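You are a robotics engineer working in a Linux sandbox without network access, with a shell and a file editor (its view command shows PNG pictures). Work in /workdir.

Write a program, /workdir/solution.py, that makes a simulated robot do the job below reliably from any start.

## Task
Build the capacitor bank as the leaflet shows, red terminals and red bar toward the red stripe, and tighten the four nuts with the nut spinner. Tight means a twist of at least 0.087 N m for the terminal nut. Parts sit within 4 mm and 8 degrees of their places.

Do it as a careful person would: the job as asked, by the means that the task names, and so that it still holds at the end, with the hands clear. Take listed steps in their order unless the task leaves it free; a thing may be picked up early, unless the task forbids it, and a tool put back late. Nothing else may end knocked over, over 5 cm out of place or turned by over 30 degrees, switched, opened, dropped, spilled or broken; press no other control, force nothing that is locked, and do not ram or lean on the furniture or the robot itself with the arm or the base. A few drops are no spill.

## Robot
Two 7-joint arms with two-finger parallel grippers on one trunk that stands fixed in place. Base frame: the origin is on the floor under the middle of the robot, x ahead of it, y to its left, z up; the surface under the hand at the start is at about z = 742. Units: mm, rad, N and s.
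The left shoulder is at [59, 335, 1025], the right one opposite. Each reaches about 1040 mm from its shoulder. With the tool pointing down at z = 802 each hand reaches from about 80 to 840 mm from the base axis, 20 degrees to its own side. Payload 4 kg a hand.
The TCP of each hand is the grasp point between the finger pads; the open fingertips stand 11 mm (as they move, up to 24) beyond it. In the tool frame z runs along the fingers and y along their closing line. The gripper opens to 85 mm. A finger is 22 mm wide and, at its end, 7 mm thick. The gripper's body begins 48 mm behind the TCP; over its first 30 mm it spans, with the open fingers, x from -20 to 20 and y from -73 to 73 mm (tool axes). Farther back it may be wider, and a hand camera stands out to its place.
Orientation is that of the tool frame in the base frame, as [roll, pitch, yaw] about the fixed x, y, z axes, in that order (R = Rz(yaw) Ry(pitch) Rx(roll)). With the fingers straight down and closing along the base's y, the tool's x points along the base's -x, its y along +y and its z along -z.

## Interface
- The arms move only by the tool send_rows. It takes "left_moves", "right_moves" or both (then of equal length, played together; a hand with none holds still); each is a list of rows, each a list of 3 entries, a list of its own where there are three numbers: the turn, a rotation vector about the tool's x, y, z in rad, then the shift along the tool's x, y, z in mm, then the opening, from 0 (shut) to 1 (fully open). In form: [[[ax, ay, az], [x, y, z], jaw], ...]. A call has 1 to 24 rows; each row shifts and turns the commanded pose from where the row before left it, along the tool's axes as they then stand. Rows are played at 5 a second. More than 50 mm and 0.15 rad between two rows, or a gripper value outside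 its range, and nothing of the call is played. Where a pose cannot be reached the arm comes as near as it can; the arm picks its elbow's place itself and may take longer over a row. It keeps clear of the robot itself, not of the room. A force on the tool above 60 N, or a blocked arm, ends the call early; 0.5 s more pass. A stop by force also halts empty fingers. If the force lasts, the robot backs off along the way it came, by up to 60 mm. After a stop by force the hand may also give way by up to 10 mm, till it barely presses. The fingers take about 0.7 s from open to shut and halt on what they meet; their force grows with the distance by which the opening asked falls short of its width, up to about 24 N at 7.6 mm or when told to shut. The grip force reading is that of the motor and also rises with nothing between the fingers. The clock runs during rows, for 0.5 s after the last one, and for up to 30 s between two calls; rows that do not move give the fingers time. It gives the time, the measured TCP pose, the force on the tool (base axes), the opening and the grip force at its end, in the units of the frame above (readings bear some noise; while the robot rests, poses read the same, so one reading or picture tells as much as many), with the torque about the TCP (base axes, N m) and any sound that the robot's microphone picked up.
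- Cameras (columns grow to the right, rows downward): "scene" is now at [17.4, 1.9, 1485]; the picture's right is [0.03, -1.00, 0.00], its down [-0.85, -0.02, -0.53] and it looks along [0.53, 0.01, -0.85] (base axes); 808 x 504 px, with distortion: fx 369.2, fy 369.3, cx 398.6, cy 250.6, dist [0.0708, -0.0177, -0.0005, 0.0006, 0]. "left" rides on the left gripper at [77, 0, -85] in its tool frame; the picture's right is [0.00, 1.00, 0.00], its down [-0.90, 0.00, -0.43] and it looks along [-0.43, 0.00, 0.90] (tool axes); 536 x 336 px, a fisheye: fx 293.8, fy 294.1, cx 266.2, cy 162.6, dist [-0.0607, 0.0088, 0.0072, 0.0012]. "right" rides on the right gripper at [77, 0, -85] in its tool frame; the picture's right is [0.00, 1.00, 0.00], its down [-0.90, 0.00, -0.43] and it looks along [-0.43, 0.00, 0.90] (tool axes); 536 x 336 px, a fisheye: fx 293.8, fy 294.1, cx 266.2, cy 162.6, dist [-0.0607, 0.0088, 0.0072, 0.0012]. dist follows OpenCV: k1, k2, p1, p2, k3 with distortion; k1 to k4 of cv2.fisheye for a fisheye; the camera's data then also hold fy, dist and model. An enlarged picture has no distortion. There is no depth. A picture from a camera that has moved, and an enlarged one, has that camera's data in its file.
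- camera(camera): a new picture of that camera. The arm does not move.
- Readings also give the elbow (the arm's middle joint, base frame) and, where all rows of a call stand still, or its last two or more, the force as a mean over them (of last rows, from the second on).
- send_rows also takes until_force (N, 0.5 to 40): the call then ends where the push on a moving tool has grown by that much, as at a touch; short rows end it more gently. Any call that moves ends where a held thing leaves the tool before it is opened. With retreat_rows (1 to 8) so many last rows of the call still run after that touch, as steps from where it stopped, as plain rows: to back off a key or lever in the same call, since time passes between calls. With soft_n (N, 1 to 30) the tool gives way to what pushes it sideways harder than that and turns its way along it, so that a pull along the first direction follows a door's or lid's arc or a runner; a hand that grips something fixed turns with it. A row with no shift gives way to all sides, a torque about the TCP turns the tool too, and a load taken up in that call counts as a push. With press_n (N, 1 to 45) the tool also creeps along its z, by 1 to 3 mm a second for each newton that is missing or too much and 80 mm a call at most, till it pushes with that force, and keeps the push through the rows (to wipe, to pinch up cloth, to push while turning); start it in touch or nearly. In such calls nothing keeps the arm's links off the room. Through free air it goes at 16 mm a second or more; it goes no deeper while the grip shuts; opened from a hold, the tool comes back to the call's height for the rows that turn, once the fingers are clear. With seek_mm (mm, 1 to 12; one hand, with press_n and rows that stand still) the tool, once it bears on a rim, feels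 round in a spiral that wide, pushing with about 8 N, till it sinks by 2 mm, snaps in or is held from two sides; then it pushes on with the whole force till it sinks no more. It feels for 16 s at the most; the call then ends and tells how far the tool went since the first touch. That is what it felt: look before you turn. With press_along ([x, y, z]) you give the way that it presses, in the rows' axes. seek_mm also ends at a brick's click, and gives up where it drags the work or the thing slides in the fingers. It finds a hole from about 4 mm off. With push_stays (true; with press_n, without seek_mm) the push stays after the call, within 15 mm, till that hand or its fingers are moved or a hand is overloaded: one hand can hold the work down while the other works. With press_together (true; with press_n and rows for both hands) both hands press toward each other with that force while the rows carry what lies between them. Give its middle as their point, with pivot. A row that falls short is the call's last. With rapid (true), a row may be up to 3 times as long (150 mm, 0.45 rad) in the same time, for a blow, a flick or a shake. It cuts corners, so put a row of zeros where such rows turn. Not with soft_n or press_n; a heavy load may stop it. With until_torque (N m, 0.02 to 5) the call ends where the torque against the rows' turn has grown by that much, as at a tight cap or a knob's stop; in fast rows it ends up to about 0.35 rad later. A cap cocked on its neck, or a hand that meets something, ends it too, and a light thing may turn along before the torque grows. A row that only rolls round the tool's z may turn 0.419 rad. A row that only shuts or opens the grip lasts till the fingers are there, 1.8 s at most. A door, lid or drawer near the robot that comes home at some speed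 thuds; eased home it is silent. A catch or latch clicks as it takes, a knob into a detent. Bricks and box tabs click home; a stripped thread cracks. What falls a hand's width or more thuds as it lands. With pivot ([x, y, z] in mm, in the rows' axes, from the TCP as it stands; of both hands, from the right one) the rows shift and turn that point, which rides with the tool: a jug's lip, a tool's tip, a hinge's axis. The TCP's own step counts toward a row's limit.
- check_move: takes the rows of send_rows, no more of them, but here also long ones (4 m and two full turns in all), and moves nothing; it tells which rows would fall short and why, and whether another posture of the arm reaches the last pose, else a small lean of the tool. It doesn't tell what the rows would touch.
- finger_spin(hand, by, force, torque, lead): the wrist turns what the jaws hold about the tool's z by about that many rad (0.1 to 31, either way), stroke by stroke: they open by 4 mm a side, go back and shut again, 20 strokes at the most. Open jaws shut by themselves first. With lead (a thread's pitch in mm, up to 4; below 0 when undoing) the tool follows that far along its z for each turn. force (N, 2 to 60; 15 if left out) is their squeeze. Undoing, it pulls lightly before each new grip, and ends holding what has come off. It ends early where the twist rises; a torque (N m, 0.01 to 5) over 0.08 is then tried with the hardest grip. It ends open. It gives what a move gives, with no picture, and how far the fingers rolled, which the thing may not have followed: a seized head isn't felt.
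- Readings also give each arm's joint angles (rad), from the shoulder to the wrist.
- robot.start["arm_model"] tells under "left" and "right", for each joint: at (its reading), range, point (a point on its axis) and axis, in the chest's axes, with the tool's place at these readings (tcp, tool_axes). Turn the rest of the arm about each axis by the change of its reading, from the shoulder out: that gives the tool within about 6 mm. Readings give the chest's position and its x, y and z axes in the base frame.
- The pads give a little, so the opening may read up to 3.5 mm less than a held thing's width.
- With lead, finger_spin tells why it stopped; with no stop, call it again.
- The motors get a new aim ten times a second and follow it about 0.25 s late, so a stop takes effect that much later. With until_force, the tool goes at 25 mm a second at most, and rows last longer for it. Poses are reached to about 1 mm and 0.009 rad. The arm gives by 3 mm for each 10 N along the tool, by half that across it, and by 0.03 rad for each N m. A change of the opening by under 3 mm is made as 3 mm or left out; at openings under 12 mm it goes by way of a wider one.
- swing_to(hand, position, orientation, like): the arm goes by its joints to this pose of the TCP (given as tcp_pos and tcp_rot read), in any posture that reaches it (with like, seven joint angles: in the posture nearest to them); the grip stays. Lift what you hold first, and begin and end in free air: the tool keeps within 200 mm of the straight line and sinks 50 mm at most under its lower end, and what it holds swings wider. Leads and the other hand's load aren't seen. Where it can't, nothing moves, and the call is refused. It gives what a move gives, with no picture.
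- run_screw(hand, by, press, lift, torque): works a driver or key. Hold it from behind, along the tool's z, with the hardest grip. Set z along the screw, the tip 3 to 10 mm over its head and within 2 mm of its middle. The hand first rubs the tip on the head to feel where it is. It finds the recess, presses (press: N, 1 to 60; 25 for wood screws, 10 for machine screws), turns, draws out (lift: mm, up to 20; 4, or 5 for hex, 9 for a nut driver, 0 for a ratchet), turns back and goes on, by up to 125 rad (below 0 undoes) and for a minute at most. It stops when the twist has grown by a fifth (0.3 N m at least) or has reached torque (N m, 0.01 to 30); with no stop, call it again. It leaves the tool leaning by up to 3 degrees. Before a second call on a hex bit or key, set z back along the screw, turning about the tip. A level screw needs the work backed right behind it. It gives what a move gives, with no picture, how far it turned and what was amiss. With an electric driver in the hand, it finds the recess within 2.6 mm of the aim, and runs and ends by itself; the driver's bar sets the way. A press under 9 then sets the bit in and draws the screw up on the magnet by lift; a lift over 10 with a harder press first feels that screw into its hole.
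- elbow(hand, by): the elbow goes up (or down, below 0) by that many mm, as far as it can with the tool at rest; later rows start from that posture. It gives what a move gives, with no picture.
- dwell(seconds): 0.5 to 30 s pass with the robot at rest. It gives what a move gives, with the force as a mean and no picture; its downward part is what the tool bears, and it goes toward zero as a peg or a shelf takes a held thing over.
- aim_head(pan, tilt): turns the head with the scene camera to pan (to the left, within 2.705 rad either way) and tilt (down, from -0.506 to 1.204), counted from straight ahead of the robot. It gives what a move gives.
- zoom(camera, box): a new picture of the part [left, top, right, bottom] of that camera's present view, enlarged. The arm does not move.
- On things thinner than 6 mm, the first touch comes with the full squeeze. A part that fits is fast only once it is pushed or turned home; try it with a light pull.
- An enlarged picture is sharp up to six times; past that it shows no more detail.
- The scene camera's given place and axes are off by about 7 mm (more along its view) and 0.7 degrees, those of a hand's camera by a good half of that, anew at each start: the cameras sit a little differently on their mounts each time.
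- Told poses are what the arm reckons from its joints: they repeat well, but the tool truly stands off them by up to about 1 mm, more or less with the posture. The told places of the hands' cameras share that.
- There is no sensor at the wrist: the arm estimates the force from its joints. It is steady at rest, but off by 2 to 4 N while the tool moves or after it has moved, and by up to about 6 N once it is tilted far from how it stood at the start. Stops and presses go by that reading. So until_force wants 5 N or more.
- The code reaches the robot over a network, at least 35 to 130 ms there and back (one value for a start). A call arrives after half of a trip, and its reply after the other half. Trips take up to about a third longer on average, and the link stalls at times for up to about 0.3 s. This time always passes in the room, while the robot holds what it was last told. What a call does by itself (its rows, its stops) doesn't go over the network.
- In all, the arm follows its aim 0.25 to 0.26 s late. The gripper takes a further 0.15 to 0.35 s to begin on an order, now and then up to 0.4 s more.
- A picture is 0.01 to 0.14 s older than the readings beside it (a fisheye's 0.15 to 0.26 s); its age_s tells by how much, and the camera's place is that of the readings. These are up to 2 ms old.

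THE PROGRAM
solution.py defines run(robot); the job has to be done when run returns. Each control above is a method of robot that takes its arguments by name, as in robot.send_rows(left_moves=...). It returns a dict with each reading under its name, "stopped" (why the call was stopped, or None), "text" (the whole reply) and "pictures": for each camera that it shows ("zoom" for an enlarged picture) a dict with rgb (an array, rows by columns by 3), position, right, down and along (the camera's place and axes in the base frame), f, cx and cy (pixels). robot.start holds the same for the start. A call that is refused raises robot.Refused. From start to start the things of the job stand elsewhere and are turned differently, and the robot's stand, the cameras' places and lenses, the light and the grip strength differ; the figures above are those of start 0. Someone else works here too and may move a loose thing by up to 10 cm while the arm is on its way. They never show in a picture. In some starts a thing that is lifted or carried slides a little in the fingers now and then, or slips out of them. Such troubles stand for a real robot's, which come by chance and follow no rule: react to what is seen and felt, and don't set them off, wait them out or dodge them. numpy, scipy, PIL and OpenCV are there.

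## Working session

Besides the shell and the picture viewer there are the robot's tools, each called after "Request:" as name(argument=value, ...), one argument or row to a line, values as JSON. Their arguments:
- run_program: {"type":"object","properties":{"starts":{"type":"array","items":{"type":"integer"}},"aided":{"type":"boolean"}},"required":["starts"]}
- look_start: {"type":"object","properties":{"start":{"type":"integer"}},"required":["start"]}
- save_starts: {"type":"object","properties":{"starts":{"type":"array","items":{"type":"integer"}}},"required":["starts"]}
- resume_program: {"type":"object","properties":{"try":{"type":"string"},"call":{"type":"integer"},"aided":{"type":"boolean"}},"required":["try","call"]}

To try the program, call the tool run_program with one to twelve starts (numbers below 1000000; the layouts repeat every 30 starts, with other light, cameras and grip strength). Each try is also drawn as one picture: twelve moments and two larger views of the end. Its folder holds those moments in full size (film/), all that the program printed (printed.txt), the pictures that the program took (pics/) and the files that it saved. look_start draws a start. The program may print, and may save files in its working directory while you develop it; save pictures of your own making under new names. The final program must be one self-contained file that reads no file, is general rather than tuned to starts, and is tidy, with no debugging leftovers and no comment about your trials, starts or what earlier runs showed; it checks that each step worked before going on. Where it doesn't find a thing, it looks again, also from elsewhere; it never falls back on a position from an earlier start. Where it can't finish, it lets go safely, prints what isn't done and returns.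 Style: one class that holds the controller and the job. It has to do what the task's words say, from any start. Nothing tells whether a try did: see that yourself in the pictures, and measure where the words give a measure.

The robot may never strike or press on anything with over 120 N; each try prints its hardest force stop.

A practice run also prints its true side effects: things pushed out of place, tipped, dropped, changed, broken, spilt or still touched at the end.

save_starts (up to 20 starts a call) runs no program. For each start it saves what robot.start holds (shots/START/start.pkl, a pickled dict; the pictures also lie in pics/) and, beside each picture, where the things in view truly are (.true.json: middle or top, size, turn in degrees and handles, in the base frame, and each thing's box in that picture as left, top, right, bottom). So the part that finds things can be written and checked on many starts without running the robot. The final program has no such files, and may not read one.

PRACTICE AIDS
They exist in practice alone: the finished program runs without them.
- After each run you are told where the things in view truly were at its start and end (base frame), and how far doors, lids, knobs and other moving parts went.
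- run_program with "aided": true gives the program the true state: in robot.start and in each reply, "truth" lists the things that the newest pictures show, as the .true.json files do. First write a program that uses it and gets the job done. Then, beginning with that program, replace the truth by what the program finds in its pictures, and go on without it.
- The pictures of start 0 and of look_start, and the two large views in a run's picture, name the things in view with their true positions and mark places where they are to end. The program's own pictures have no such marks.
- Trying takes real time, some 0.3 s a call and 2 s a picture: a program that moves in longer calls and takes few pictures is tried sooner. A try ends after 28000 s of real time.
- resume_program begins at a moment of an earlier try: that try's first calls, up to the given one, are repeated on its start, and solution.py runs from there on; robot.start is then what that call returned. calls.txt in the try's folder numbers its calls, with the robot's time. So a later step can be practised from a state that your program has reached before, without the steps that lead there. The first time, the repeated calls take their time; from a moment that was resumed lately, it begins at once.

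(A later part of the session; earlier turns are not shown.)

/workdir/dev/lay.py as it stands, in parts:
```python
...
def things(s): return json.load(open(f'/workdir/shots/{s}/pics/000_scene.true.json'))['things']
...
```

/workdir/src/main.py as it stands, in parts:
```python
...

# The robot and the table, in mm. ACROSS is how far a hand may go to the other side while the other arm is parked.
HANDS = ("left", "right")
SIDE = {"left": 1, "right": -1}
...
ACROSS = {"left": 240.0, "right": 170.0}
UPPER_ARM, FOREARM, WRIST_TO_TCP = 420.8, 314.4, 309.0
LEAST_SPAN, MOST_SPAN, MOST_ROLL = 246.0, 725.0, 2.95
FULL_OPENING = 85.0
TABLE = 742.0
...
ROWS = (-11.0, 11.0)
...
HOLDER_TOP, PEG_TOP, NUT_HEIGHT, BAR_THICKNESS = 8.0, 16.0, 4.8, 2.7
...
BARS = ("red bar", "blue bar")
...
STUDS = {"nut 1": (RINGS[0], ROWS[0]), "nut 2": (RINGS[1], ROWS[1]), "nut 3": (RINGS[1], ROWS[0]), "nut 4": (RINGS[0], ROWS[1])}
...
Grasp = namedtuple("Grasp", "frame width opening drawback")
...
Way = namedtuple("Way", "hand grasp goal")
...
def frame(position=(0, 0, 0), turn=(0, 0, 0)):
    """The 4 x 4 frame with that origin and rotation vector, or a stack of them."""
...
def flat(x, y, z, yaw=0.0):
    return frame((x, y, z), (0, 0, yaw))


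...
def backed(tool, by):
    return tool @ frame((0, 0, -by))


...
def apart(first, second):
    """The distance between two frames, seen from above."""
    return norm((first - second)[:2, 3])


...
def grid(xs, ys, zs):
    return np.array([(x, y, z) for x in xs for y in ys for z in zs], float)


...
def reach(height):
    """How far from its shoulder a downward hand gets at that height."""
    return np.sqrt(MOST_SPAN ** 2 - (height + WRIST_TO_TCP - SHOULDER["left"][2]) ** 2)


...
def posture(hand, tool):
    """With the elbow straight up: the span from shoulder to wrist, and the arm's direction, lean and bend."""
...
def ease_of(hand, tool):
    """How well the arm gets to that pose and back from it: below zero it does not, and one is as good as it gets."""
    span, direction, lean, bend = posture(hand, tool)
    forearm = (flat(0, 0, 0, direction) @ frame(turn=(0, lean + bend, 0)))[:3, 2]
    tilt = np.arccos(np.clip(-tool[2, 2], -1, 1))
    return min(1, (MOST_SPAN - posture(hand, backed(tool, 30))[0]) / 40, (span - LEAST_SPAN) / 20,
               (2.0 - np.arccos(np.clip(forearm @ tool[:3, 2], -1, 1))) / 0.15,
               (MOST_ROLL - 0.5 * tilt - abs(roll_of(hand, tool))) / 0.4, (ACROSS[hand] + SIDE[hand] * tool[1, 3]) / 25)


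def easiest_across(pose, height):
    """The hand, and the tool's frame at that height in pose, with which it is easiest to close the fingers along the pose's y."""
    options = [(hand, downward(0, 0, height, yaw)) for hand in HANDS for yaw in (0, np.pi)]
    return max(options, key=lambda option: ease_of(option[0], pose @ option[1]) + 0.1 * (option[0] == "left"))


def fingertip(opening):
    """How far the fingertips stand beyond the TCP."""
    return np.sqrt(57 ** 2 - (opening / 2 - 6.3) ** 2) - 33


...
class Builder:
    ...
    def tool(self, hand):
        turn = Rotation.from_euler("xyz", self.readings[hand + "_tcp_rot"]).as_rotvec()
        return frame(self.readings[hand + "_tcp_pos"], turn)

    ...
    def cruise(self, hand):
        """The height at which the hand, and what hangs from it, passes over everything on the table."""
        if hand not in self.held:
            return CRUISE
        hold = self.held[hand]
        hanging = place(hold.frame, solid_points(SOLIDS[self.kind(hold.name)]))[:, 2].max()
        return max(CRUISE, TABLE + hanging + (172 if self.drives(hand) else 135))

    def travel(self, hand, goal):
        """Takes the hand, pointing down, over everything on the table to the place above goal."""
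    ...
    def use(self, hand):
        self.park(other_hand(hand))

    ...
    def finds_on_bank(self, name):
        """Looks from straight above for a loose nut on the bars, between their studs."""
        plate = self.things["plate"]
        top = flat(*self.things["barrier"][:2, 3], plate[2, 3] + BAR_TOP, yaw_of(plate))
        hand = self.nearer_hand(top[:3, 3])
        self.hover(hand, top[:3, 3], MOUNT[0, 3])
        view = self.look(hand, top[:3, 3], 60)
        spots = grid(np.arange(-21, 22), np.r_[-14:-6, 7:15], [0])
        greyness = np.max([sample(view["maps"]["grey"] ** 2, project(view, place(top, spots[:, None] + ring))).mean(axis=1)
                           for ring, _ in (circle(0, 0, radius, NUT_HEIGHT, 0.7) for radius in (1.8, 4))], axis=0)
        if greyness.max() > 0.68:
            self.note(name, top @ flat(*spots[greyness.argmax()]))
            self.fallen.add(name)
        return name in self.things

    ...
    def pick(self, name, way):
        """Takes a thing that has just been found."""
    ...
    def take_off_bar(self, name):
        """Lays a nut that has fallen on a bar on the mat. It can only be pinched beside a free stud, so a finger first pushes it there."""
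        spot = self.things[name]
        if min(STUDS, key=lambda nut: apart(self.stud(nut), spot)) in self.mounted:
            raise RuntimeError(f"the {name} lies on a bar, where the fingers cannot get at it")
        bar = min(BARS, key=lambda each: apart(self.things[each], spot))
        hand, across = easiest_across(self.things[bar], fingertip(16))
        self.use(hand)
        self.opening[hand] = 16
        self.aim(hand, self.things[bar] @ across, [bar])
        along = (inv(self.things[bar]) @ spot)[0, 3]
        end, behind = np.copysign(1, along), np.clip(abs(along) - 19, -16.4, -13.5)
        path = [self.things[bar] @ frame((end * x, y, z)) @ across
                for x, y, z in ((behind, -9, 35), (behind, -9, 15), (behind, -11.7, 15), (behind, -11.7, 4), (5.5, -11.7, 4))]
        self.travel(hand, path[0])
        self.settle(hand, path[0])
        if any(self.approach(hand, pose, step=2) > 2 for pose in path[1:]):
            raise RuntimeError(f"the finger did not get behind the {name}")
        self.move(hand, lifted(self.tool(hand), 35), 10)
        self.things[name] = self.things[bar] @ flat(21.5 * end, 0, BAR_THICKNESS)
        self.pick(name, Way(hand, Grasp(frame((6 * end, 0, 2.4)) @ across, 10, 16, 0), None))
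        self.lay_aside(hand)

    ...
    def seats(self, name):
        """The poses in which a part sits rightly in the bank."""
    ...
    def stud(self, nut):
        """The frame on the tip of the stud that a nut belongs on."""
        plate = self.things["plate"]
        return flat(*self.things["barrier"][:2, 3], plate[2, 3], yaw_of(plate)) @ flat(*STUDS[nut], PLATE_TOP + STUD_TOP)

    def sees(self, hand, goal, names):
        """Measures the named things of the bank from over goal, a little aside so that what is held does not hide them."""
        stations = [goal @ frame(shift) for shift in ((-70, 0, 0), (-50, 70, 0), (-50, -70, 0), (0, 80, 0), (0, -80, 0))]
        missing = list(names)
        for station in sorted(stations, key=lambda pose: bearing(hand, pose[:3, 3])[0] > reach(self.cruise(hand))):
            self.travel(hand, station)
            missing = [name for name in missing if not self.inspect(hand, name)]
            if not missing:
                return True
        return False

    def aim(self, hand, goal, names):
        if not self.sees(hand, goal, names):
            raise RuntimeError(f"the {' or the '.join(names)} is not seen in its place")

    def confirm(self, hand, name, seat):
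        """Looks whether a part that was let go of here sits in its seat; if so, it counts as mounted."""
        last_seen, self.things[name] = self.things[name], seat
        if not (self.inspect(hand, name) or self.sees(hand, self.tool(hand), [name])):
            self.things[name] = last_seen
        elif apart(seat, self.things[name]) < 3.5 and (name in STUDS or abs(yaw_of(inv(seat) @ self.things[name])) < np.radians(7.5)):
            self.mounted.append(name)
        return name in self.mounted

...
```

```bash
cd /workdir; cat dev/hook.py; cat dev/x15.py; cat dev/w2.py; cat mk.sh
```

```text
import pickle,time,traceback,os,glob,sys,builtins
np.set_printoptions(precision=2,suppress=True,linewidth=220)
T0=real();LIMIT=7800
import warnings;warnings.simplefilter('ignore')
LOG=open('log.txt','a');SPY=None
def log(*a): builtins.print(*a,file=LOG,flush=True)
def print(*a,**k): log('>>>',*a);builtins.print(f'[{SPY.n}]',*[str(x)[:150] for x in a])
def said(r): return [l.replace('; the commanded pose is now the measured one','')[:200] for l in r['text'].split('\n') if l and not l.startswith(('left','right','t:','chest','head','truth'))]
class Spy:
    def __init__(s,r,n=0):
        global SPY
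        s._r=r;s.start=s.last=r.start;s.Refused=r.Refused;s.n=n;s.t=r.start['t'];SPY=s;s.truth=[]
    def __getattr__(s,k):
        f=getattr(s._r,k)
        def g(**a):
            if real()-T0>LIMIT: raise SystemError('real-time limit of the trial')
            r=f(**a);s.last=r;s.n+=1;s.t=r.get('t',s.t)
            t=r.get('truth')
            if t: s.truth=t.get('things',[]) if isinstance(t,dict) else t
            if (r.get('stopped') and 'until_force' not in a and 'until_torque' not in a) or 'seek_mm' in a or 'heard' in r['text'] or 'left the tool' in r['text']:
                log(f'   [{s.n}] {k}',{x:y for x,y in a.items() if x in('seek_mm','press_n','until_force','until_torque')},'=>',said(r),stack())
            return r
        return g
def stack(): return '/'.join(f.name for f in traceback.extract_stack() if hasattr(Builder,f.name) and f.name not in('work','attempt','call','play','follow'))
def P6(T): return '(%.1f %.1f %.1f | %.1f %.1f %.1f)'%(*T[:3,3],*np.degrees(Rotation.from_matrix(T[:3,:3]).as_euler('xyz')))
def show(v): return np.clip(v['rgb'][...,::-1]*100,0,255).astype(np.uint8)
def overlay(v,kind,pose,blockers=(),sc=2):
    P,px,n,c=find_edges(v,kind,pose,0.7,list(blockers))
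    im=cv2.resize(show(v),None,fx=sc,fy=sc,interpolation=cv2.INTER_CUBIC)
    u=project(v,place(pose,P));m=abs(((u-px)*n).sum(1))
    for a,cc,mm in zip(u,c,m): cv2.circle(im,tuple(int(x) for x in np.round((a+.5)*sc-.5)),2,(0,255,0) if cc>.3 and mm<.45 else (255,0,255),-1)
    return cv2.resize(im,None,fx=1/sc,fy=1/sc,interpolation=cv2.INTER_AREA)
def slim(v): return {k:(x.astype(np.float16) if k=='rgb' else x) for k,x in v.items() if k not in('maps','smooth')}
def fat(v):
    v=dict(v);v['rgb']=v['rgb'].astype(np.float32);v['maps']=colour_maps(v['rgb']);v['smooth']=cv2.GaussianBlur(v['rgb'],(0,0),.8);return v
TN={'capacitor clamp plate':'plate','brown stud capacitor':'capacitor','cream insulating barrier':'barrier','red bus bar':'red bar','blue bus bar':'blue bar','wooden peg holder':'holder','nut spinner':'spinner','terminal nut':'nut'}
def tstr(t): return '%s(%d,%d,%d|%d,%d)'%(TN[t['name']],*t['centre'],t.get('yaw',0),t.get('tilt',0))
def near(kind,P):
    c=[t for t in SPY.truth if TN.get(t['name'])==kind and 'centre' in t]
    return 'T:'+tstr(min(c,key=lambda t:norm(np.array(t['centre'])-P))) if c else ''
def tr(*kinds): return ' '.join(tstr(t) for t in SPY.truth if t['name'] in TN and 'centre' in t and (not kinds or TN[t['name']] in kinds))
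_locate=locate;BEST={}
def locate(views,kind,guess,spread,wide,axes,blockers=()):
    r=_locate(views,kind,guess,spread,wide,axes,blockers);n=SPY.n;tag=f'f{n:04d}_{kind.replace(" ","")}'
    log(f'   [{n}] fit {kind} q={r[1]:.2f} {P6(r[0])} d={P6(inv(guess)@r[0])}',near(kind,r[0][:3,3]))
    if r[1]>BEST.get(tag,-1):
        BEST[tag]=r[1];cv2.imwrite(tag+'.jpg',overlay(views[-1],kind,r[0],blockers))
        if r[1]<.8: pickle.dump(([slim(v) for v in views],kind,guess,spread,wide,axes,blockers,r),open(tag+'.pkl','wb'))
        elif os.path.exists(tag+'.pkl'): os.remove(tag+'.pkl')
    return r
_candidates=Builder.candidates
def candidates(self,hand,view,name,kind,position,span):
    r=_candidates(self,hand,view,name,kind,position,span);n=SPY.n
    log(f'   [{n}] candidates {kind} at {position[:2].round()}:',*['%.2f(%d,%d,%d|%d)'%(s,*P[:3,3],np.degrees(yaw_of(P))) for s,P in r],tr(kind_of(name)))
    if 'fallen' in kind or 'nut' in kind or not r:
        pickle.dump((slim(view),hand,name,position,span,self.level[hand],dict(self.things),list(self.mounted),SPY.truth),open(f'c{n:04d}.pkl','wb'));cv2.imwrite(f'c{n:04d}.jpg',show(view))
    return r
Builder.candidates=candidates
def d(x):
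    if isinstance(x,Way): return f'<{x.hand} {P6(x.grasp.frame)} -> {P6(x.goal)}>'
    if isinstance(x,list) and x and isinstance(x[0],Way): return f'{len(x)} ways'
    if isinstance(x,Grasp): return 'grasp'
    if callable(x): return x.__name__
    return P6(x) if isinstance(x,np.ndarray) and x.shape==(4,4) else '%.2f'%x if isinstance(x,float) else '['+', '.join(map(d,x))+']' if isinstance(x,(tuple,list)) else str(x)
def trace(name):
    f=getattr(Builder,name)
    def g(self,*a,**k):
        r=f(self,*a,**k);who=sys._getframe(1).f_code.co_name
        if (name,who) in(('approach','stroke'),('plan','relocate')): return r
        h=a[0] if a and isinstance(a[0],str) and a[0] in HANDS else None;more=[]
        if name in('approach','grip'): more=['F',self.readings[h+'_force'],'w',self.readings[h+'_width']]
        if name=='check_hold' and self.held[h].name=='spinner': more=[place(r,SPINNER_TIP)]
        if name=='calibrate': more=[P6(self.correction[h]),self.level[h]]
        if name=='survey': more=[' '.join('%s(%d,%d|%d)'%(n,*P[:2,3],np.degrees(yaw_of(P))) for n,P in self.things.items() if n not in self.mounted),'\n        truth',tr()]
        if name=='plan': a=a[:1]
        log(f'[{SPY.n} t{SPY.t:.0f} r{real()-T0:.0f}] {name}',*[d(x) for x in a if not isinstance(x,dict)],'->',d(r),*more)
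        return r
    setattr(Builder,name,g)
for _n in('survey','sight','examine','calibrate','plan','pick','approach','grip','check_hold','insert','confirm','put_down','relocate','take_spinner','give_spinner_back','hand_over','sees','clear_hands'):
    if hasattr(Builder,_n): trace(_n)
def mark(b,tag=''):
    b.call('dwell',seconds=.5)
    s={k:v for k,v in b.__dict__.items() if k not in('robot','readings')};s['held']={h:tuple(x) for h,x in b.held.items()}
    if s.get('overview'): s['overview']=slim(s['overview'])
    pickle.dump(s,open(f'state{SPY.n}.pkl','wb'));log(f'=== MARK {tag} call {SPY.n} t {SPY.t} r {real()-T0:.0f}')
def begin(robot,resume=None):
    if robot.start['t']<1: return Builder(Spy(robot))
    run_,n=resume
    b=Builder.__new__(Builder);b.__dict__.update(pickle.load(open(glob.glob(f'/workdir/runs/{run_}*/state{n}.pkl')[0],'rb')))
    b.held={h:Hold(*x) for h,x in b.held.items()}
    if b.overview: b.overview=fat(b.overview)
    b.__dict__.setdefault('idle_twists',{h:[] for h in HANDS});b.__dict__.setdefault('turned',Counter({n:2*np.pi for n in STUDS if n in b.mounted}))
    b.robot=Spy(robot,n);b.readings=robot.start;return b
def snap(b,cam,tag,point=None,radius=60):
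    v=b.look(cam,point,radius) if cam in HANDS else b.zoom('scene',point)
    cv2.imwrite(f's{SPY.n:04d}_{tag}.png',show(v));pickle.dump(slim(v),open(f's{SPY.n:04d}_{tag}.pkl','wb'));return v
def scenebox(b,P,w=70):
    u=project(b.overview,P);L=b.lens['scene'];c=(u-b.overview['centre'])/b.overview['f'];c=c*(1+.07*(c@c))*L['f']+[L['cx'],L['cy']]
    return [c[0]-w,c[1]-w*.62,c[0]+w,c[1]+w*.62]
def st(b,h,tag,ref=np.eye(4)):
    r=b.readings;log(f'[{SPY.n} t{SPY.t:.0f}] {tag}',P6(inv(ref)@b.tool(h)),'F',r[h+'_force'],'T',r[h+'_wrist_torque'],'w',r[h+'_width'],'q',r[h+'_joint angles'])
def ticket():
    for i in range(99):
        try: os.close(os.open(f'/workdir/dev/tickets/{i}',os.O_CREAT|os.O_EXCL));return i
        except FileExistsError: pass
_stroke=Builder.stroke
def tnut(b,nut):
    c=[t for t in SPY.truth if t['name']=='terminal nut' and 'centre' in t and norm(np.array(t['centre'][:2])-b.things[nut][:2,3])<12]
    k=[t for t in SPY.truth if TN.get(t['name'])=='capacitor' and c and norm(np.array(t['centre'][:2])-c[0]['centre'][:2])<16]
    return '%d/%d'%(c[0]['centre'][2],(c[0]['yaw']-k[0]['yaw']+180)%360-180) if k else '-'
RISE=[]
_rise=rise_between
def rise_between(before,after,middle):
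    points=middle+grid(range(-25,26),range(-25,26),[0])[None]
    seen=sample(before['smooth'],project(before,points))
    e=np.array([abs(sample(after['smooth'],project(after,points+(0,0,rise)))-seen).mean() for rise in range(14)])
    r=_rise(before,after,middle);RISE.append('R%d(%d/%d/%d)'%(r,*(1000*e[[0,4,10]])))
    if r>0 or SPY.n%7==0 or SAVE_ALL:
        a,b=show(before),show(after);H=min(len(a),len(b));cv2.imwrite(f'r{SPY.n:04d}_{r}.jpg',np.hstack([a[:H],b[:H]]))
        if r>0 or SAVE_ALL: pickle.dump((slim(before),slim(after),middle),open(f'r{SPY.n:04d}.pkl','wb'))
    return r
SAVE_ALL=False
def stroke(self,hand,nut,start):
    notes=[];play=self.play;r=None;tip=self.tip(hand);before=tnut(self,nut)
    def spy(h,poses,**o):
        notes.extend(RISE);RISE.clear()
        s=play(h,poses,**o);z=(place(self.tool(h),tip)-place(start,tip));z[2]=self.rim_height(h);who=[sys._getframe(k).f_code.co_name for k in(1,2)]
        if 'proves_tight' in who: notes.append('%.2f:%s'%(self.twist(h),tnut(self,nut)[4:]))
        elif who[0]=='draw_off': notes.append('up%.1f<%s>F%.0f'%(z[2],tnut(self,nut),self.readings[h+'_force'][2]))
        elif 'until_force' in o: notes.append('L(%.1f %.1f %.1f)'%(*z,))
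        elif 'until_torque' in o: notes.append('T(%.1f %.1f %.1f)%s%.2f'%(*z,'@%.2f!'%self.turn_from(h,start) if s else '',self.twist(h)))
        elif o: notes.append('U%.1f<%s>%.2f'%(z[2],tnut(self,nut)[4:],self.twist(h)))
        return s
    self.play=spy
    try: r=_stroke(self,hand,nut,start)
    finally:
        del self.play
        log(f'[{SPY.n} t{SPY.t:.0f} r{real()-T0:.0f}] stroke {nut}',before,*notes,'idle %.2f'%np.mean(self.idle_twists[hand]),tnut(self,nut),tr('plate'),'due%+d'%np.degrees(self.turned[nut]-THREAD),r,'TIGHT'*(nut in self.tight))
    return r
Builder.stroke=stroke
_feel=Builder.feel_length
def feel_length(self,hand):
    a=self.tip(hand);_feel(self,hand);log(f'   [{SPY.n}] feel_length',a,'->',self.tip(hand))
Builder.feel_length=feel_length
for _n in('finds_on_bank','find_nut','relocate_nut','lay_aside'): trace(_n)
PLAN=[]
def sweep(self,name,hints,last,hands=HANDS,_s=Builder.sweep):
    if name in STUDS:
        if not self.seen_near(name,hints): raise RuntimeError('lost')
        return
    return _s(self,name,hints,last,hands)
Builder.sweep=sweep
def bank(b,tag):
    b.call('aim_head',pan=0.0,tilt=1.0);snap(b,'scene',tag,scenebox(b,place(b.things['plate'],(0,0,90)),30))
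_tob=Builder.take_off_bar
def take_off_bar(self,name):
    log(f'[{SPY.n}] TAKE_OFF_BAR',name,place(inv(self.things['plate']),self.things[name][:3,3]),tr('nut','plate'))
    ap=self.approach
    def approach(hand,goal,force=8.0,step=4.0):
        r=ap(hand,goal,force,step)
        if sys._getframe(1).f_code.co_name in('<genexpr>','pick'):
            log('      miss',P6(inv(goal)@self.tool(hand)),'in plate',place(inv(self.things['plate']),place(self.tool(hand),(0,0,24))),self.readings['stopped'])
            if place(self.tool(hand),(0,0,24))[2]<self.things['plate'][2,3]+BAR_TOP+9: snap(self,hand,'rake',place(self.tool(hand),(0,0,24)),35)
        return r
    self.approach=approach
    try: _tob(self,name);log('   TAKEN OFF')
    finally: del self.approach
Builder.take_off_bar=take_off_bar
_aim=Builder.aim
def aim(self,hand,goal,names):
    _aim(self,hand,goal,names)
    if list(names)!=['stud']: return
    nut=self.held[hand].name;top=self.things['stud'].copy();plate=self.things['plate']
    mine=[p for p in PLAN if p[0]==nut]
    if not mine:
        st=max((goal@frame((-50,y,0)) for y in(70,-70)),key=lambda T:apart(T,plate))
        self.travel(hand,st);ok=self.inspect(hand,'stud')
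        log('OBLIQUE',nut,hand,ok,place(inv(goal),self.things['stud'][:3,3])[:2]-place(inv(goal),top[:3,3])[:2],'station',place(inv(goal),self.tool(hand)[:3,3])[:2].round(),'top station over plate',place(inv(plate),(goal@frame((-70,0,0)))[:3,3])[:2].round())
        self.things['stud']=top;return
    p=mine[0];PLAN.remove(p);self.things.pop('stud')
    P=place(flat(*self.things['barrier'][:2,3],plate[2,3],yaw_of(plate)),(np.sign(STUDS[nut][0])*p[1],np.sign(STUDS[nut][1])*p[2],BAR_TOP+p[3]))
    T=rolled(hand,P,roll_of(hand,goal),self.held[hand].frame[:3,3])
    self.travel(hand,T);self.settle(hand,T);log(f'[{SPY.n}] PROVOKE',p)
    self.robot.send_rows(**{hand+'_moves':[[[0,0,0],[0,0,0],24/85]]*4+[[[0,0,0],[0,0,0],0]]*4})
    self.move(hand,lifted(T,20))
Builder.aim=aim
def run(robot):
    global LIMIT;LIMIT=2500
    sys.path.insert(0,'/workdir/dev');import lay
    t=robot.start['truth'];t=t.get('things',[]) if isinstance(t,dict) else t
    pl=lambda ts:np.array(next(x['centre'] for x in ts if 'plate' in x['name'])[:2])
    k=min(range(15),key=lambda s:norm(pl(lay.things(s))-pl(t)));rng=np.random.default_rng(k);log('layout',k)
    try:
        b=begin(robot)
        if not(b.attempt(4,b.prepare) and all(b.attempt(8,b.install,n) for n in CAPACITORS+('barrier',)+BARS)): return
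        PLAN[:]=[(n,round(rng.uniform(2,20)),round(rng.uniform(7,10) if i%2 else rng.uniform(3,15)),27 if i%2 else 35) for n in list(STUDS)[2*(k%2):] for i in range(2)];log(PLAN)
        for n in STUDS: print(n,b.attempt(5,b.start_nut,n))
    except Exception as e: log(traceback.format_exc());print('EXC',repr(e))
_attempt=Builder.attempt
def attempt(self,trials,step,*a):
    r=_attempt(self,trials,step,*a);mark(self,f'{step.__name__} {a} {r}');return r
Builder.attempt=attempt
import mock,main
from mock import *
for seed,x,y in((1,7,-8),(2,-3,9),(6,18,11)):
    r=mock.r=R(seed,seed,0,1);b=B(r)
    b.prepare()
    for n in CAPACITORS+('barrier',)+BARS: b.attempt(3,b.install,n)
    b.things['nut 1']=b.things['plate']@flat(x,y,BAR_TOP);b.fallen.add('nut 1')
    ap=b.approach
    def approach(h,g,force=8,step=4):
        o=ap(h,g,force,step);P=place(b.tool(h),solid_points(gripper_solids(16)))
        print(h,place(inv(b.things['plate']),place(g,(0,0,24))).round(1),{n:round(clearance(P,b.things[n],SOLIDS[kind_of(n)]).min(),1) for n in b.mounted});return o
    b.approach=approach
    try: b.take_off_bar('nut 1')
    except RuntimeError as e: print(e)
    print(r.log)
#!/bin/bash
cd /workdir; cat src/main.py dev/hook.py dev/$1.py > solution.py; rm -rf dev/tickets; mkdir dev/tickets; python3 -m py_compile solution.py && date
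```

```bash
cd /workdir; cp src/main.py dev/main_v9.py; python3 - <<'EOF'
s=open('src/main.py').read()
def rep(a,b):
    global s
    assert s.count(a)==1,(s.count(a),a)
    s=s.replace(a,b)
rep('''        spot = self.things[name]
        if min(STUDS, key=lambda nut: apart(self.stud(nut), spot)) in self.mounted:
            raise RuntimeError(f"the {name} lies on a bar, where the fingers cannot get at it")
        bar = min(BARS, key=lambda each: apart(self.things[each], spot))
        hand, across = easiest_across(self.things[bar], fingertip(16))
        self.use(hand)
        self.opening[hand] = 16
        self.aim(hand, self.things[bar] @ across, [bar])
        along = (inv(self.things[bar]) @ spot)[0, 3]
        end, behind = np.copysign(1, along), np.clip(abs(along) - 19, -16.4, -13.5)
        path = [self.things[bar] @ frame((end * x, y, z)) @ across
                for x, y, z in ((behind, -9, 35), (behind, -9, 15), (behind, -11.7, 15), (behind, -11.7, 4), (5.5, -11.7, 4))]
''','''        spot = self.things[name]
        bar = min(BARS, key=lambda each: apart(self.things[each], spot))
        near, far = sorted((nut for nut in STUDS if STUDS[nut][1] == ROWS[BARS.index(bar)]), key=lambda nut: apart(self.stud(nut), spot))
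        if near in self.mounted:
            raise RuntimeError(f"the {name} lies on a bar, where the fingers cannot get at it")
        hand, across = easiest_across(self.things[bar], fingertip(16))
        self.use(hand)
        self.opening[hand] = 16
        self.aim(hand, self.things[bar] @ across, ["barrier", bar])
        seat = self.seats(bar)[0]
        along, aside = (inv(seat) @ spot)[0, 3], (inv(seat) @ self.things[bar])[1, 3]
        end, behind = np.copysign(1, along), -13 if far in self.mounted or abs(along) > 6 else -16
        path = [seat @ frame((end * x, aside + y, z)) @ across
                for x, y, z in ((behind, -9, 35), (behind, -9, 15), (behind, -10.9, 15), (behind, -10.9, 4), (5.5, -10.9, 4))]
''')
rep('''        self.things[name] = self.things[bar] @ flat(21.5 * end, 0, BAR_THICKNESS)
        self.pick(name, Way(hand, Grasp(frame((6 * end, 0, 2.4)) @ across, 10, 16, 0), None))
''','''        self.things[name] = seat @ flat(22 * end, 0, BAR_THICKNESS)
        grasp = Grasp(frame((7 * end, 0, 2.4)) @ across, 10, 16, 0)
        self.pick(name, Way(hand, grasp, self.things[name] @ grasp.frame))
''')
rep("spots = grid(np.arange(-21, 22), np.r_[-14:-6, 7:15], [0])","spots = grid(np.arange(-23, 24), np.r_[-14:-6, 7:15], [0])")
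rep('''    def sees(self, hand, goal, names):
''','''    def sees(self, hand, goal, names, looks=5):
''')
rep("> reach(self.cruise(hand))):\n            self.travel(hand, station)","> reach(self.cruise(hand)))[:looks]:\n            self.travel(hand, station)")
rep('''        """Looks whether a part that was let go of here sits in its seat; if so, it counts as mounted."""''','''        """Looks whether a part that was let go of here sits in its seat; if so, it counts as mounted.

        A nut is only judged from above, since a bare stud looks much like one from the side.
        """''')
rep("self.sees(hand, self.tool(hand), [name])):","self.sees(hand, self.tool(hand), [name], 1 if name in STUDS else 5)):")
rep('''    return min(1, (MOST_SPAN - posture(hand, backed(tool, 30))[0]) / 40, (span - LEAST_SPAN) / 20,
               (2.0 -''','''    return min(1, (MOST_SPAN - posture(hand, backed(tool, 30))[0]) / 40, (span - LEAST_SPAN) / 20,
               (backed(tool, WRIST_TO_TCP)[0, 3] - LEAST_AHEAD) / 40,
               (2.0 -''')
rep('''LEAST_SPAN, MOST_SPAN, MOST_ROLL = 246.0, 725.0, 2.95
''','''LEAST_SPAN, MOST_SPAN, LEAST_AHEAD, MOST_ROLL = 246.0, 725.0, 170.0, 2.95
''')
rep('''# The robot and the table, in mm. ACROSS is how far a hand may go to the other side while the other arm is parked.
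''','''# The robot and the table, in mm. ACROSS is how far a hand may go to the other side while the other arm is parked,
# and LEAST_AHEAD how far a wrist has to stay in front of the trunk's middle.
''')
open('src/main.py','w').write(s)
EOF
cat dev/mock.py | head -150; ls runs/029_start27*/c*.pkl | wc -l; grep -h "finds_on_bank" runs/029_*/log.txt | head -60
```

```text
# kinematic mock of the world: exercises the job's logic, with slips and falls, without pictures
import sys,traceback,collections
sys.path[:0]=['/workdir/src','/workdir/dev']
import main,lay,warnings;warnings.simplefilter('ignore')
from main import *
KN={'capacitor clamp plate':'plate','brown stud capacitor':'capacitor','cream insulating barrier':'barrier','red bus bar':'red bar','blue bus bar':'blue bar','wooden peg holder':'holder','nut spinner':'spinner','capacitor bank leaflet':'leaflet'}
class Refused(Exception): pass
class O:
    def __init__(s,kind,pose): s.kind=kind;s.pose=pose;s.fallen=False;s.on=False;s.gap=None
    k=property(lambda s:'fallen '*s.fallen+s.kind)
class R:
    Refused=Refused
    def __init__(s,layout,seed,slip,shake=0):
        s.rng=np.random.default_rng(seed);s.slip=slip;s.o=[];s.log=collections.Counter();s.t=0
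        for t in lay.things(layout):
            if t['name'] in KN:
                k=KN[t['name']];T=flat(*t['centre'][:2],742,np.radians(t['yaw']))
                if k=='leaflet': T=T@flat(0,-96,0)
                elif k=='spinner': T=T@flat(-19.5,0,0)
                elif shake and k!='holder' and k!='plate': T=T@flat(0,0,0,s.rng.uniform(-3.14,3.14))
                elif shake and k=='plate': T=T@flat(0,0,0,s.rng.uniform(-3.14,3.14))
                s.o.append(O(k,T@lying(k)))
        s.plate=s.one('plate').pose;s.home=s.one('spinner').pose.copy()
        s.o+=[O('nut',s.one('holder').pose@flat(x,0,PEG_TOP,s.rng.uniform(0,6))) for x in PEGS]
        s.T={'left':downward(478,259,1083,np.pi),'right':downward(440,-135,1050,np.pi)};s.w={h:85. for h in HANDS};s.has={};s.n=0;s.tw=0;s.start=s.rd()
        L=dict(cx=266,cy=162,f=293,dist=[0],rgb=np.zeros((336,536,3)));s.start['pictures']=dict(left=L,right=L,scene=L)
    def one(s,k): return next(o for o in s.o if o.kind==k)
    def rd(s,stop=None):
        s.n+=1;r={'stopped':stop}
        if s.n>12000: raise SystemError('endless')
        for h in HANDS:
            r[h+'_tcp_pos']=s.T[h][:3,3]+s.rng.normal(size=3)*.05;r[h+'_tcp_rot']=Rotation.from_matrix(s.T[h][:3,:3]).as_euler('xyz');r[h+'_width']=s.w[h];r[h+'_wrist_torque']=[0,0,s.tw+s.rng.normal()*.07]
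        return r
    def seats(s,o):
        P=s.plate
        return {'capacitor':[P@flat(x,0,5) for x in RINGS],'barrier':[P@flat(0,0,85)],'red bar':[P@flat(0,-11,90.3)],'blue bar':[P@flat(0,11,90.3)],'nut':[P@flat(*xy,100) for xy in STUDS.values()]}.get(o.kind,[])
    def seat(s,o): return next((S for S in s.seats(o) if apart(S,o.pose)<2.5 and not o.fallen),None)
    def nut_under(s,o):
        tip=place(o.pose,SPINNER_TIP);return next((n for n in s.o if n.kind=='nut' and n.on and norm(n.pose[:2,3]-tip[:2])<2.2 and tip[2]<848),None)
    def depth(s,o):
        if o.kind=='spinner' and s.nut_under(o): return 835.2-place(o.pose,SPINNER_TIP)[2]
        if o.kind=='spinner' and norm(place(o.pose,SPINNER_TIP)[:2]-place(s.plate,(0,-16.2,0))[:2])<5: return 859.5-place(o.pose,SPINNER_TIP)[2]
        if o.kind=='spinner' and any(n.kind=='nut' and n.on and norm(n.pose[:2,3]-place(o.pose,SPINNER_TIP)[:2])<8 for n in s.o): return 841-place(o.pose,SPINNER_TIP)[2]
        S=s.seat(o)
        return S[2,3]-o.pose[2,3] if S is not None else 742-place(o.pose,solid_points(SOLIDS[o.k]))[:,2].min()+(0 if o.kind!='spinner' else -3)
    def land(s,o,dropped):
        S=s.seat(o)
        if S is not None and (o.pose[2,3]-S[2,3]<4 or s.rng.random()<.5 and o.kind!='nut'):
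            o.pose=flat(*S[:3,3],yaw_of(o.pose));o.on=True;o.gap=5 if o.gap is None else o.gap;return
        if o.fallen and not dropped: o.fallen=bool(abs(o.pose[2,2])>.95)
        elif dropped and o.kind!='spinner': o.fallen=s.rng.random()<.4
        p=o.pose[:2,3].copy();yaw=yaw_of(o.pose)+(s.rng.normal()*.5 if dropped else 0);sc=10 if dropped else 0
        for i in range(400):
            q=p+s.rng.normal(size=2)*(sc+i*.5);T=flat(*q,742,yaw)@lying(o.kind)
            if min(clearance(place(T,solid_points(SOLIDS[o.k])),x.pose,SOLIDS[x.k]).min() for x in s.o if x is not o and all(x is not y[0] for y in s.has.values()))>1: break
        if i and not dropped: s.log['put on something: '+o.kind]+=1
        o.pose=T
    def jaws(s,h,want):
        if h in s.has:
            if want>s.w[h]:
                o,rel=s.has.pop(h)
                if rel is not None and not any(x[0] is o for x in s.has.values()): s.land(o,False)
                s.w[h]=want
            return
        if want<s.w[h]-3 and want<1:
            for o in s.o:
                if o.on:
                    if o.kind=='nut' and norm((o.pose-s.T[h])[:2,3])<4 and s.T[h][2,3]<875: s.has[h]=o,None;s.w[h]=10.1;return
                    if o.kind=='capacitor' and apart(o.pose,s.T[h])<4 and s.T[h][2,3]<850: s.has[h]=o,None;s.w[h]=50;return
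                    continue
                for g in GRASPS.get(o.k,[])+MAKESHIFT_GRASPS.get(o.k,[])+(DRIVING_GRASPS if o.kind=='spinner' else []):
                    d=inv(o.pose@g.frame)@s.T[h]
                    if norm(d[:3,3])<4 and (norm(turn_of(d))<.15 or o.kind=='spinner' and abs(norm(turn_of(d))-np.pi)<.15): s.has[h]=o,inv(s.T[h])@o.pose;s.w[h]=g.width;return
        s.w[h]=want
    def put(s,h,T):
        old=s.T[h];s.T[h]=T;spin=wrap(yaw_of(old)-yaw_of(T))
        if h in s.has:
            o,rel=s.has[h]
            if rel is not None: o.pose=T@rel
            elif o.kind=='capacitor': s.turn_cap(o,-spin)
            n=o.kind=='spinner' and s.nut_under(o)
            if n and place(o.pose,SPINNER_TIP)[2]<838 and spin>0:
                n.gap-=spin/2/np.pi;s.tw=max(0,-n.gap*2*np.pi*.25);n.pose[2,3]=835+max(n.gap,0)
                if s.tw>.1: s.turn_cap(min((c for c in s.o if c.kind=='capacitor'),key=lambda c:apart(c.pose,n.pose)),-.004)
            elif not n or spin<-.1: s.tw=0
    def turn_cap(s,c,a):
        D=c.pose@flat(0,0,0,a)@inv(c.pose)
        for o in s.o:
            if o.on and o.kind=='nut' and apart(o.pose,c.pose)<15: o.pose=D@o.pose
        c.pose=D@c.pose
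    def check(s,h):
        T=s.T[h];who=' '.join(f.name for f in traceback.extract_stack() if f.filename.endswith('main.py') and f.name not in('work','attempt','call','play','follow','move'))
        if posture(h,T)[0]>734 or posture(h,T)[0]<240: s.log[f'span {who}']+=1
        P=place(T,solid_points(gripper_solids(s.w[h])))
        if P[:,2].min()<742: s.log['table '+who]+=1
        mine=s.has.get(h,[None])[0]
        for o in s.o:
            if o is not mine and 'hand_over' not in who and norm(o.pose[:2,3]-T[:2,3])<330 and clearance(P,o.pose,SOLIDS[o.k]).min()<-1: s.log[f'hit {o.k}: {who}']+=1
        g=other_hand(h)
        if clearance(P,s.T[g],gripper_solids(s.w[g])).min()<3: s.log['other hand '+who]+=1
    def slips(s,h):
        if h in s.has and s.has[h][1] is not None and len(s.has)==1 and s.rng.random()<s.slip*(.15 if s.has[h][0].kind=='spinner' else 1):
            o,_=s.has.pop(h);s.land(o,True);s.w[h]=0;s.log['slip']+=1;return f'stopped in row 1 ({h} hand): the held thing left the tool'
    def send_rows(s,left_moves=None,right_moves=None,**opt):
        h,rows=('left',left_moves) if left_moves else('right',right_moves);assert 1<=len(rows)<=24
        stop=None;s.t+=.6+.2*len(rows)*(2 if opt else 1);C=s.T[h].copy()
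        for i,(a,t,j) in enumerate(rows):
            assert norm(t)<=50 and 0<=j<=1 and(norm(a)<=.15 or norm(a[:2])<.02 and norm(t)<2 and norm(a)<.419),(a,t)
            s.jaws(h,j*85);C=C@frame(t,a);s.put(h,C)
            o,rel=s.has.get(h,(None,None))
            if rel is not None and len(s.has)==1:
                d=s.depth(o)
                if 'press_n' in opt and abs(d)<20 or 'until_force' in opt and d>0:
                    C=lifted(C,d);s.put(h,C)
                    if 'until_force' in opt: stop='touch';break
            if 'until_torque' in opt and s.tw>.15: stop='torque';break
            if i%3==0 or i==len(rows)-1: s.check(h)
            if not opt and norm(t)>2 and i==len(rows)//2:
                stop=s.slips(h)
                if stop: break
        return s.rd(stop)
    def swing_to(s,hand,position,orientation,like):
        assert np.isfinite(like).all()
        s.t+=3;s.put(hand,frame(position,Rotation.from_euler('xyz',orientation).as_rotvec()));s.check(hand);return s.rd(s.slips(hand))
    def dwell(s,seconds): s.t+=seconds+.2;return s.rd()
    def aim_head(s,**a): s.t+=1;return s.rd()
CAM=frame((17,2,1485),Rotation.from_matrix(np.array([[0,-1,0],[-.85,0,-.53],[.53,0,-.85]]).T).as_rotvec())
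class B(Builder):
    def zoom(s,camera,box):
        s.robot.log['pictures']+=1
        return dict(camera=CAM if camera=='scene' else s.tool(camera)@MOUNT,f=369,centre=(400,250),smooth=None,maps={'mat':np.ones((504,808),np.float32),'grey':np.zeros((504,808),np.float32)})
def search(view,kind,low,high,height,count=1,cell=2.):
    f=[(.9,frame((*r.rng.normal(size=2)*1.5,0))@o.pose) for o in r.o if o.k==kind and (o.pose[:2,3]>low).all() and (o.pose[:2,3]<high).all() and abs(o.pose[2,3]-lying(kind)[2,3]-height)<(7 if kind!='nut' else 3)]
    return (f+[(.1,flat(*low,height))]*count)[:count]
def locate(views,kind,guess,spread,wide,axes,blockers=()):
    cands=[o.pose for o in r.o if o.k==kind] if kind!='stud' else [c.pose@flat(0,y,96) for c in r.o if c.kind=='capacitor' and c.on for y in ROWS]
    sym={'nut':6,'stud':360,'barrier':2,'holder':2}.get(kind,1)
    for P in cands:
        if norm((P-guess)[:3,3])<max(6,3*max(wide[:3])):
            if kind=='spinner': return (P if abs(guess[2,2])<.9 or wide[3] else flat(*P[:3,3],yaw_of(P))@frame(turn=(0,.038,0))),.95
            P=min((P@flat(0,0,0,2*np.pi*i/sym) for i in range(sym)),key=lambda Q:norm(turn_of(inv(guess)@Q)))
            if norm(turn_of(inv(guess)@P))<.6: return P.copy(),.95
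    return guess,.3
main.rise_between=lambda *a:0;main.search=search;main.locate=locate;main.fit=lambda v,k,g,*a,**kw:(g,.9,np.eye(4))
if __name__=='__main__':
    slip=float(sys.argv[1]);shake=int(sys.argv[2])
    for seed in map(int,sys.argv[3:]):
        r=R(seed%15,seed,slip,shake);b=B(r);print('---',seed)
        main.print=lambda *a:None if 'slipped' in str(a) or 'is built' in str(a) else print(*a)
        try: b.work()
76
[323 t530 r776] finds_on_bank nut 1 -> True
[394 t638 r927] finds_on_bank nut 1 -> False
[449 t731 r1062] finds_on_bank nut 1 -> True
[522 t840 r1224] finds_on_bank nut 1 -> True
[628 t995 r1430] finds_on_bank nut 2 -> True
[704 t1108 r1594] finds_on_bank nut 2 -> True
[774 t1215 r1741] finds_on_bank nut 2 -> True
[387 t603 r945] finds_on_bank nut 3 -> False
[438 t675 r1052] finds_on_bank nut 3 -> True
[467 t727 r1123] finds_on_bank nut 3 -> True
[496 t779 r1194] finds_on_bank nut 3 -> True
[528 t821 r1254] finds_on_bank nut 4 -> True
[557 t873 r1310] finds_on_bank nut 4 -> True
[589 t928 r1369] finds_on_bank nut 4 -> True
[618 t981 r1428] finds_on_bank nut 4 -> True
[650 t1037 r1511] finds_on_bank nut 4 -> True
[301 t463 r716] finds_on_bank nut 1 -> True
[368 t555 r851] finds_on_bank nut 1 -> False
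[453 t675 r1033] finds_on_bank nut 1 -> True
[338 t528 r805] finds_on_bank nut 2 -> False
[380 t597 r894] finds_on_bank nut 2 -> False
[432 t674 r999] finds_on_bank nut 2 -> False
[505 t776 r1160] finds_on_bank nut 3 -> False
[570 t864 r1275] finds_on_bank nut 3 -> True
[603 t918 r1334] finds_on_bank nut 3 -> True
[636 t972 r1396] finds_on_bank nut 3 -> True
[671 t1026 r1476] finds_on_bank nut 3 -> True
[706 t1078 r1548] finds_on_bank nut 4 -> True
[739 t1132 r1602] finds_on_bank nut 4 -> True
[775 t1189 r1670] finds_on_bank nut 4 -> True
[808 t1241 r1736] finds_on_bank nut 4 -> True
[843 t1296 r1800] finds_on_bank nut 4 -> True
[313 t539 r786] finds_on_bank nut 1 -> True
[420 t716 r1040] finds_on_bank nut 2 -> True
[335 t615 r900] finds_on_bank nut 1 -> False
[508 t876 r1350] finds_on_bank nut 3 -> True
[576 t986 r1489] finds_on_bank nut 3 -> True
[649 t1100 r1651] finds_on_bank nut 3 -> True
[719 t1210 r1797] finds_on_bank nut 3 -> False
[764 t1271 r1878] finds_on_bank nut 4 -> False
[815 t1346 r1986] finds_on_bank nut 4 -> False
[866 t1421 r2098] finds_on_bank nut 4 -> False
[917 t1492 r2204] finds_on_bank nut 4 -> False
[968 t1564 r2301] finds_on_bank nut 4 -> False
[313 t553 r832] finds_on_bank nut 1 -> True
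[349 t630 r935] finds_on_bank nut 1 -> True
[407 t742 r1085] finds_on_bank nut 1 -> True
[465 t851 r1235] finds_on_bank nut 1 -> True
[439 t727 r1171] finds_on_bank nut 3 -> False
[519 t875 r1367] finds_on_bank nut 3 -> True
[576 t971 r1486] finds_on_bank nut 3 -> True
[649 t1080 r1650] finds_on_bank nut 3 -> True
[684 t1132 r1715] finds_on_bank nut 4 -> True
[731 t1206 r1826] finds_on_bank nut 4 -> True
[764 t1266 r1900] finds_on_bank nut 4 -> True
[298 t490 r720] finds_on_bank nut 1 -> False
[356 t581 r851] finds_on_bank nut 1 -> True
[389 t645 r933] finds_on_bank nut 1 -> True
[532 t964 r1466] finds_on_bank nut 3 -> True
[602 t1072 r1608] finds_on_bank nut 3 -> True
```

```bash
cd /workdir/dev; (timeout 200 python3 -u w2.py > /tmp/w2.txt 2>&1 &) ; (timeout 400 python3 -u mock.py 0.03 1 1 2 3 > /tmp/m1.txt 2>&1 &); (timeout 400 python3 -u mock.py 0.04 0 4 5 6 > /tmp/m2.txt 2>&1 &) ; sleep 75; cat /tmp/w2.txt /tmp/m1.txt /tmp/m2.txt | cut -c1-260; nproc
```

```text
left [-13.  -20.  105.3] {'capacitor 1': np.float64(6.0), 'capacitor 2': np.float64(22.2), 'barrier': np.float64(3.9), 'red bar': np.float64(2.9), 'blue bar': np.float64(14.6)}
left [-13.  -21.9 105.3] {'capacitor 1': np.float64(6.2), 'capacitor 2': np.float64(22.2), 'barrier': np.float64(4.2), 'red bar': np.float64(1.1), 'blue bar': np.float64(16.4)}
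left [-13.  -21.9  94.3] {'capacitor 1': np.float64(4.4), 'capacitor 2': np.float64(13.1), 'barrier': np.float64(0.2), 'red bar': np.float64(1.1), 'blue bar': np.float64(9.2)}
left [  5.5 -21.9  94.3] {'capacitor 1': np.float64(9.5), 'capacitor 2': np.float64(9.3), 'barrier': np.float64(0.2), 'red bar': np.float64(1.1), 'blue bar': np.float64(9.1)}
left [ 29.  -11.   95.4] {'capacitor 1': np.float64(26.6), 'capacitor 2': np.float64(0.4), 'barrier': np.float64(1.8), 'red bar': np.float64(2.6), 'blue bar': np.float64(2.4)}
the fingers did not get hold of the nut 1
Counter({'pictures': 46, 'hit capacitor: take_off_bar pick grip': 2})
left [ 16.   20.  105.3] {'capacitor 1': np.float64(23.5), 'capacitor 2': np.float64(4.4), 'barrier': np.float64(3.7), 'red bar': np.float64(14.5), 'blue bar': np.float64(3.0)}
left [ 16.   21.9 105.3] {'capacitor 1': np.float64(23.7), 'capacitor 2': np.float64(4.7), 'barrier': np.float64(4.4), 'red bar': np.float64(16.4), 'blue bar': np.float64(1.1)}
left [16.  21.9 94.3] {'capacitor 1': np.float64(15.2), 'capacitor 2': np.float64(2.1), 'barrier': np.float64(0.3), 'red bar': np.float64(9.1), 'blue bar': np.float64(1.0)}
left [-5.5 21.9 94.3] {'capacitor 1': np.float64(9.3), 'capacitor 2': np.float64(9.5), 'barrier': np.float64(0.1), 'red bar': np.float64(9.1), 'blue bar': np.float64(1.1)}
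left [-29.   11.   95.4] {'capacitor 1': np.float64(0.5), 'capacitor 2': np.float64(26.7), 'barrier': np.float64(1.8), 'red bar': np.float64(2.5), 'blue bar': np.float64(2.7)}
the fingers did not get hold of the nut 1
Counter({'pictures': 46, 'hit capacitor: take_off_bar pick grip': 2})
left [-13.   20.  105.3] {'capacitor 1': np.float64(6.0), 'capacitor 2': np.float64(22.2), 'barrier': np.float64(3.7), 'red bar': np.float64(14.5), 'blue bar': np.float64(3.0)}
left [-13.   21.9 105.3] {'capacitor 1': np.float64(6.3), 'capacitor 2': np.float64(22.3), 'barrier': np.float64(4.3), 'red bar': np.float64(16.4), 'blue bar': np.float64(1.1)}
left [-13.   21.9  94.3] {'capacitor 1': np.float64(4.3), 'capacitor 2': np.float64(13.1), 'barrier': np.float64(0.1), 'red bar': np.float64(9.0), 'blue bar': np.float64(1.1)}
left [ 5.5 21.9 94.3] {'capacitor 1': np.float64(9.5), 'capacitor 2': np.float64(9.3), 'barrier': np.float64(0.2), 'red bar': np.float64(9.2), 'blue bar': np.float64(1.0)}
left [29.  11.  95.4] {'capacitor 1': np.float64(26.7), 'capacitor 2': np.float64(0.5), 'barrier': np.float64(1.9), 'red bar': np.float64(2.5), 'blue bar': np.float64(2.7)}
the fingers did not get hold of the nut 1
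Counter({'pictures': 46, 'hit capacitor: take_off_bar pick grip': 2})
--- 1
Tightened nut 1 with 0.25 N m.
Tightened nut 2 with 0.23 N m.
Tightened nut 3 with 0.24 N m.
Tightened nut 4 with 0.22 N m.
calls 1000 t 2018 on 9 gaps [-0.18, -0.18, -0.18, -0.18] spinner 0 caps [-3, -3] {'pictures': 218, 'slip': 4}
--- 2
Tightened nut 1 with 0.25 N m.
Tightened nut 2 with 0.26 N m.
Tightened nut 3 with 0.35 N m.
Tightened nut 4 with 0.24 N m.
calls 971 t 1936 on 9 gaps [-0.18, -0.18, -0.23, -0.18] spinner 0 caps [-3, -4] {'pictures': 217, 'slip': 3}
--- 3
--- 4
Trouble: the fingers did not get hold of the capacitor 1
Tightened nut 1 with 0.23 N m.
Tightened nut 2 with 0.27 N m.
Tightened nut 3 with 0.27 N m.
Tightened nut 4 with 0.24 N m.
calls 979 t 1981 on 9 gaps [-0.18, -0.18, -0.18, -0.18] spinner 0 caps [-3, -3] {'pictures': 214, 'slip': 3, 'hit fallen capacitor: install fetch relocate pick grip': 2, 'hit fallen capacitor: clear_hands grip': 2, 'hit fallen capacitor: clear_hands': 1, 'hit 
--- 5
Tightened nut 1 with 0.26 N m.
Tightened nut 2 with 0.25 N m.
Tightened nut 3 with 0.26 N m.
Tightened nut 4 with 0.26 N m.
calls 938 t 1909 on 9 gaps [-0.18, -0.18, -0.18, -0.18] spinner 0 caps [-3, -4] {'pictures': 208, 'slip': 3}
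--- 6
Tightened nut 1 with 0.23 N m.
Tightened nut 2 with 0.26 N m.
2
```

```bash
cd /workdir; grep -h -A0 "PROVOKE\|TAKE_OFF_BAR" runs/029_*/log.txt | cut -c1-90 | awk '/PROVOKE/{p=$0;getline n;print p,"  =>",(n~/TAKE/)?n:"-"}' | head -50; cat /tmp/m1.txt /tmp/m2.txt | grep -v Tight | cut -c1-600
```

```text
[273] PROVOKE ('nut 1', 13, 6, 35)   => -
[423] PROVOKE ('nut 1', 3, 7, 27)   => -
[578] PROVOKE ('nut 2', 17, 14, 35)   => -
[365] PROVOKE ('nut 3', 11, 14, 35)   => -
[416] PROVOKE ('nut 3', 5, 10, 27)   => -
[279] PROVOKE ('nut 1', 7, 7, 35)   => -
[407] PROVOKE ('nut 1', 17, 7, 27)   => -
[544] PROVOKE ('nut 3', 4, 6, 35)   => -
[271] PROVOKE ('nut 1', 19, 9, 35)   => -
[382] PROVOKE ('nut 2', 13, 8, 35)   => -
[466] PROVOKE ('nut 3', 16, 13, 35)   => -
[263] PROVOKE ('nut 1', 12, 7, 35)   => -
[389] PROVOKE ('nut 3', 13, 14, 35)   => -
[469] PROVOKE ('nut 3', 16, 8, 27)   => -
[272] PROVOKE ('nut 1', 8, 15, 35)   => -
[330] PROVOKE ('nut 1', 8, 9, 27)   => -
[482] PROVOKE ('nut 3', 18, 6, 35)   => -
[747] PROVOKE ('nut 4', 15, 14, 35)   => -
[286] PROVOKE ('nut 1', 19, 5, 35)   => -
[369] PROVOKE ('nut 1', 17, 7, 27)   => -
[387] PROVOKE ('nut 3', 4, 9, 35)   => -
[538] PROVOKE ('nut 4', 5, 14, 35)   => -
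--- 1
calls 1000 t 2018 on 9 gaps [-0.18, -0.18, -0.18, -0.18] spinner 0 caps [-3, -3] {'pictures': 218, 'slip': 4}
--- 2
calls 971 t 1936 on 9 gaps [-0.18, -0.18, -0.23, -0.18] spinner 0 caps [-3, -4] {'pictures': 217, 'slip': 3}
--- 3
--- 4
Trouble: the fingers did not get hold of the capacitor 1
calls 979 t 1981 on 9 gaps [-0.18, -0.18, -0.18, -0.18] spinner 0 caps [-3, -3] {'pictures': 214, 'slip': 3, 'hit fallen capacitor: install fetch relocate pick grip': 2, 'hit fallen capacitor: clear_hands grip': 2, 'hit fallen capacitor: clear_hands': 1, 'hit spinner: tighten take_spinner fetch relocate put_down release grip': 2}
--- 5
calls 938 t 1909 on 9 gaps [-0.18, -0.18, -0.18, -0.18] spinner 0 caps [-3, -4] {'pictures': 208, 'slip': 3}
--- 6
```

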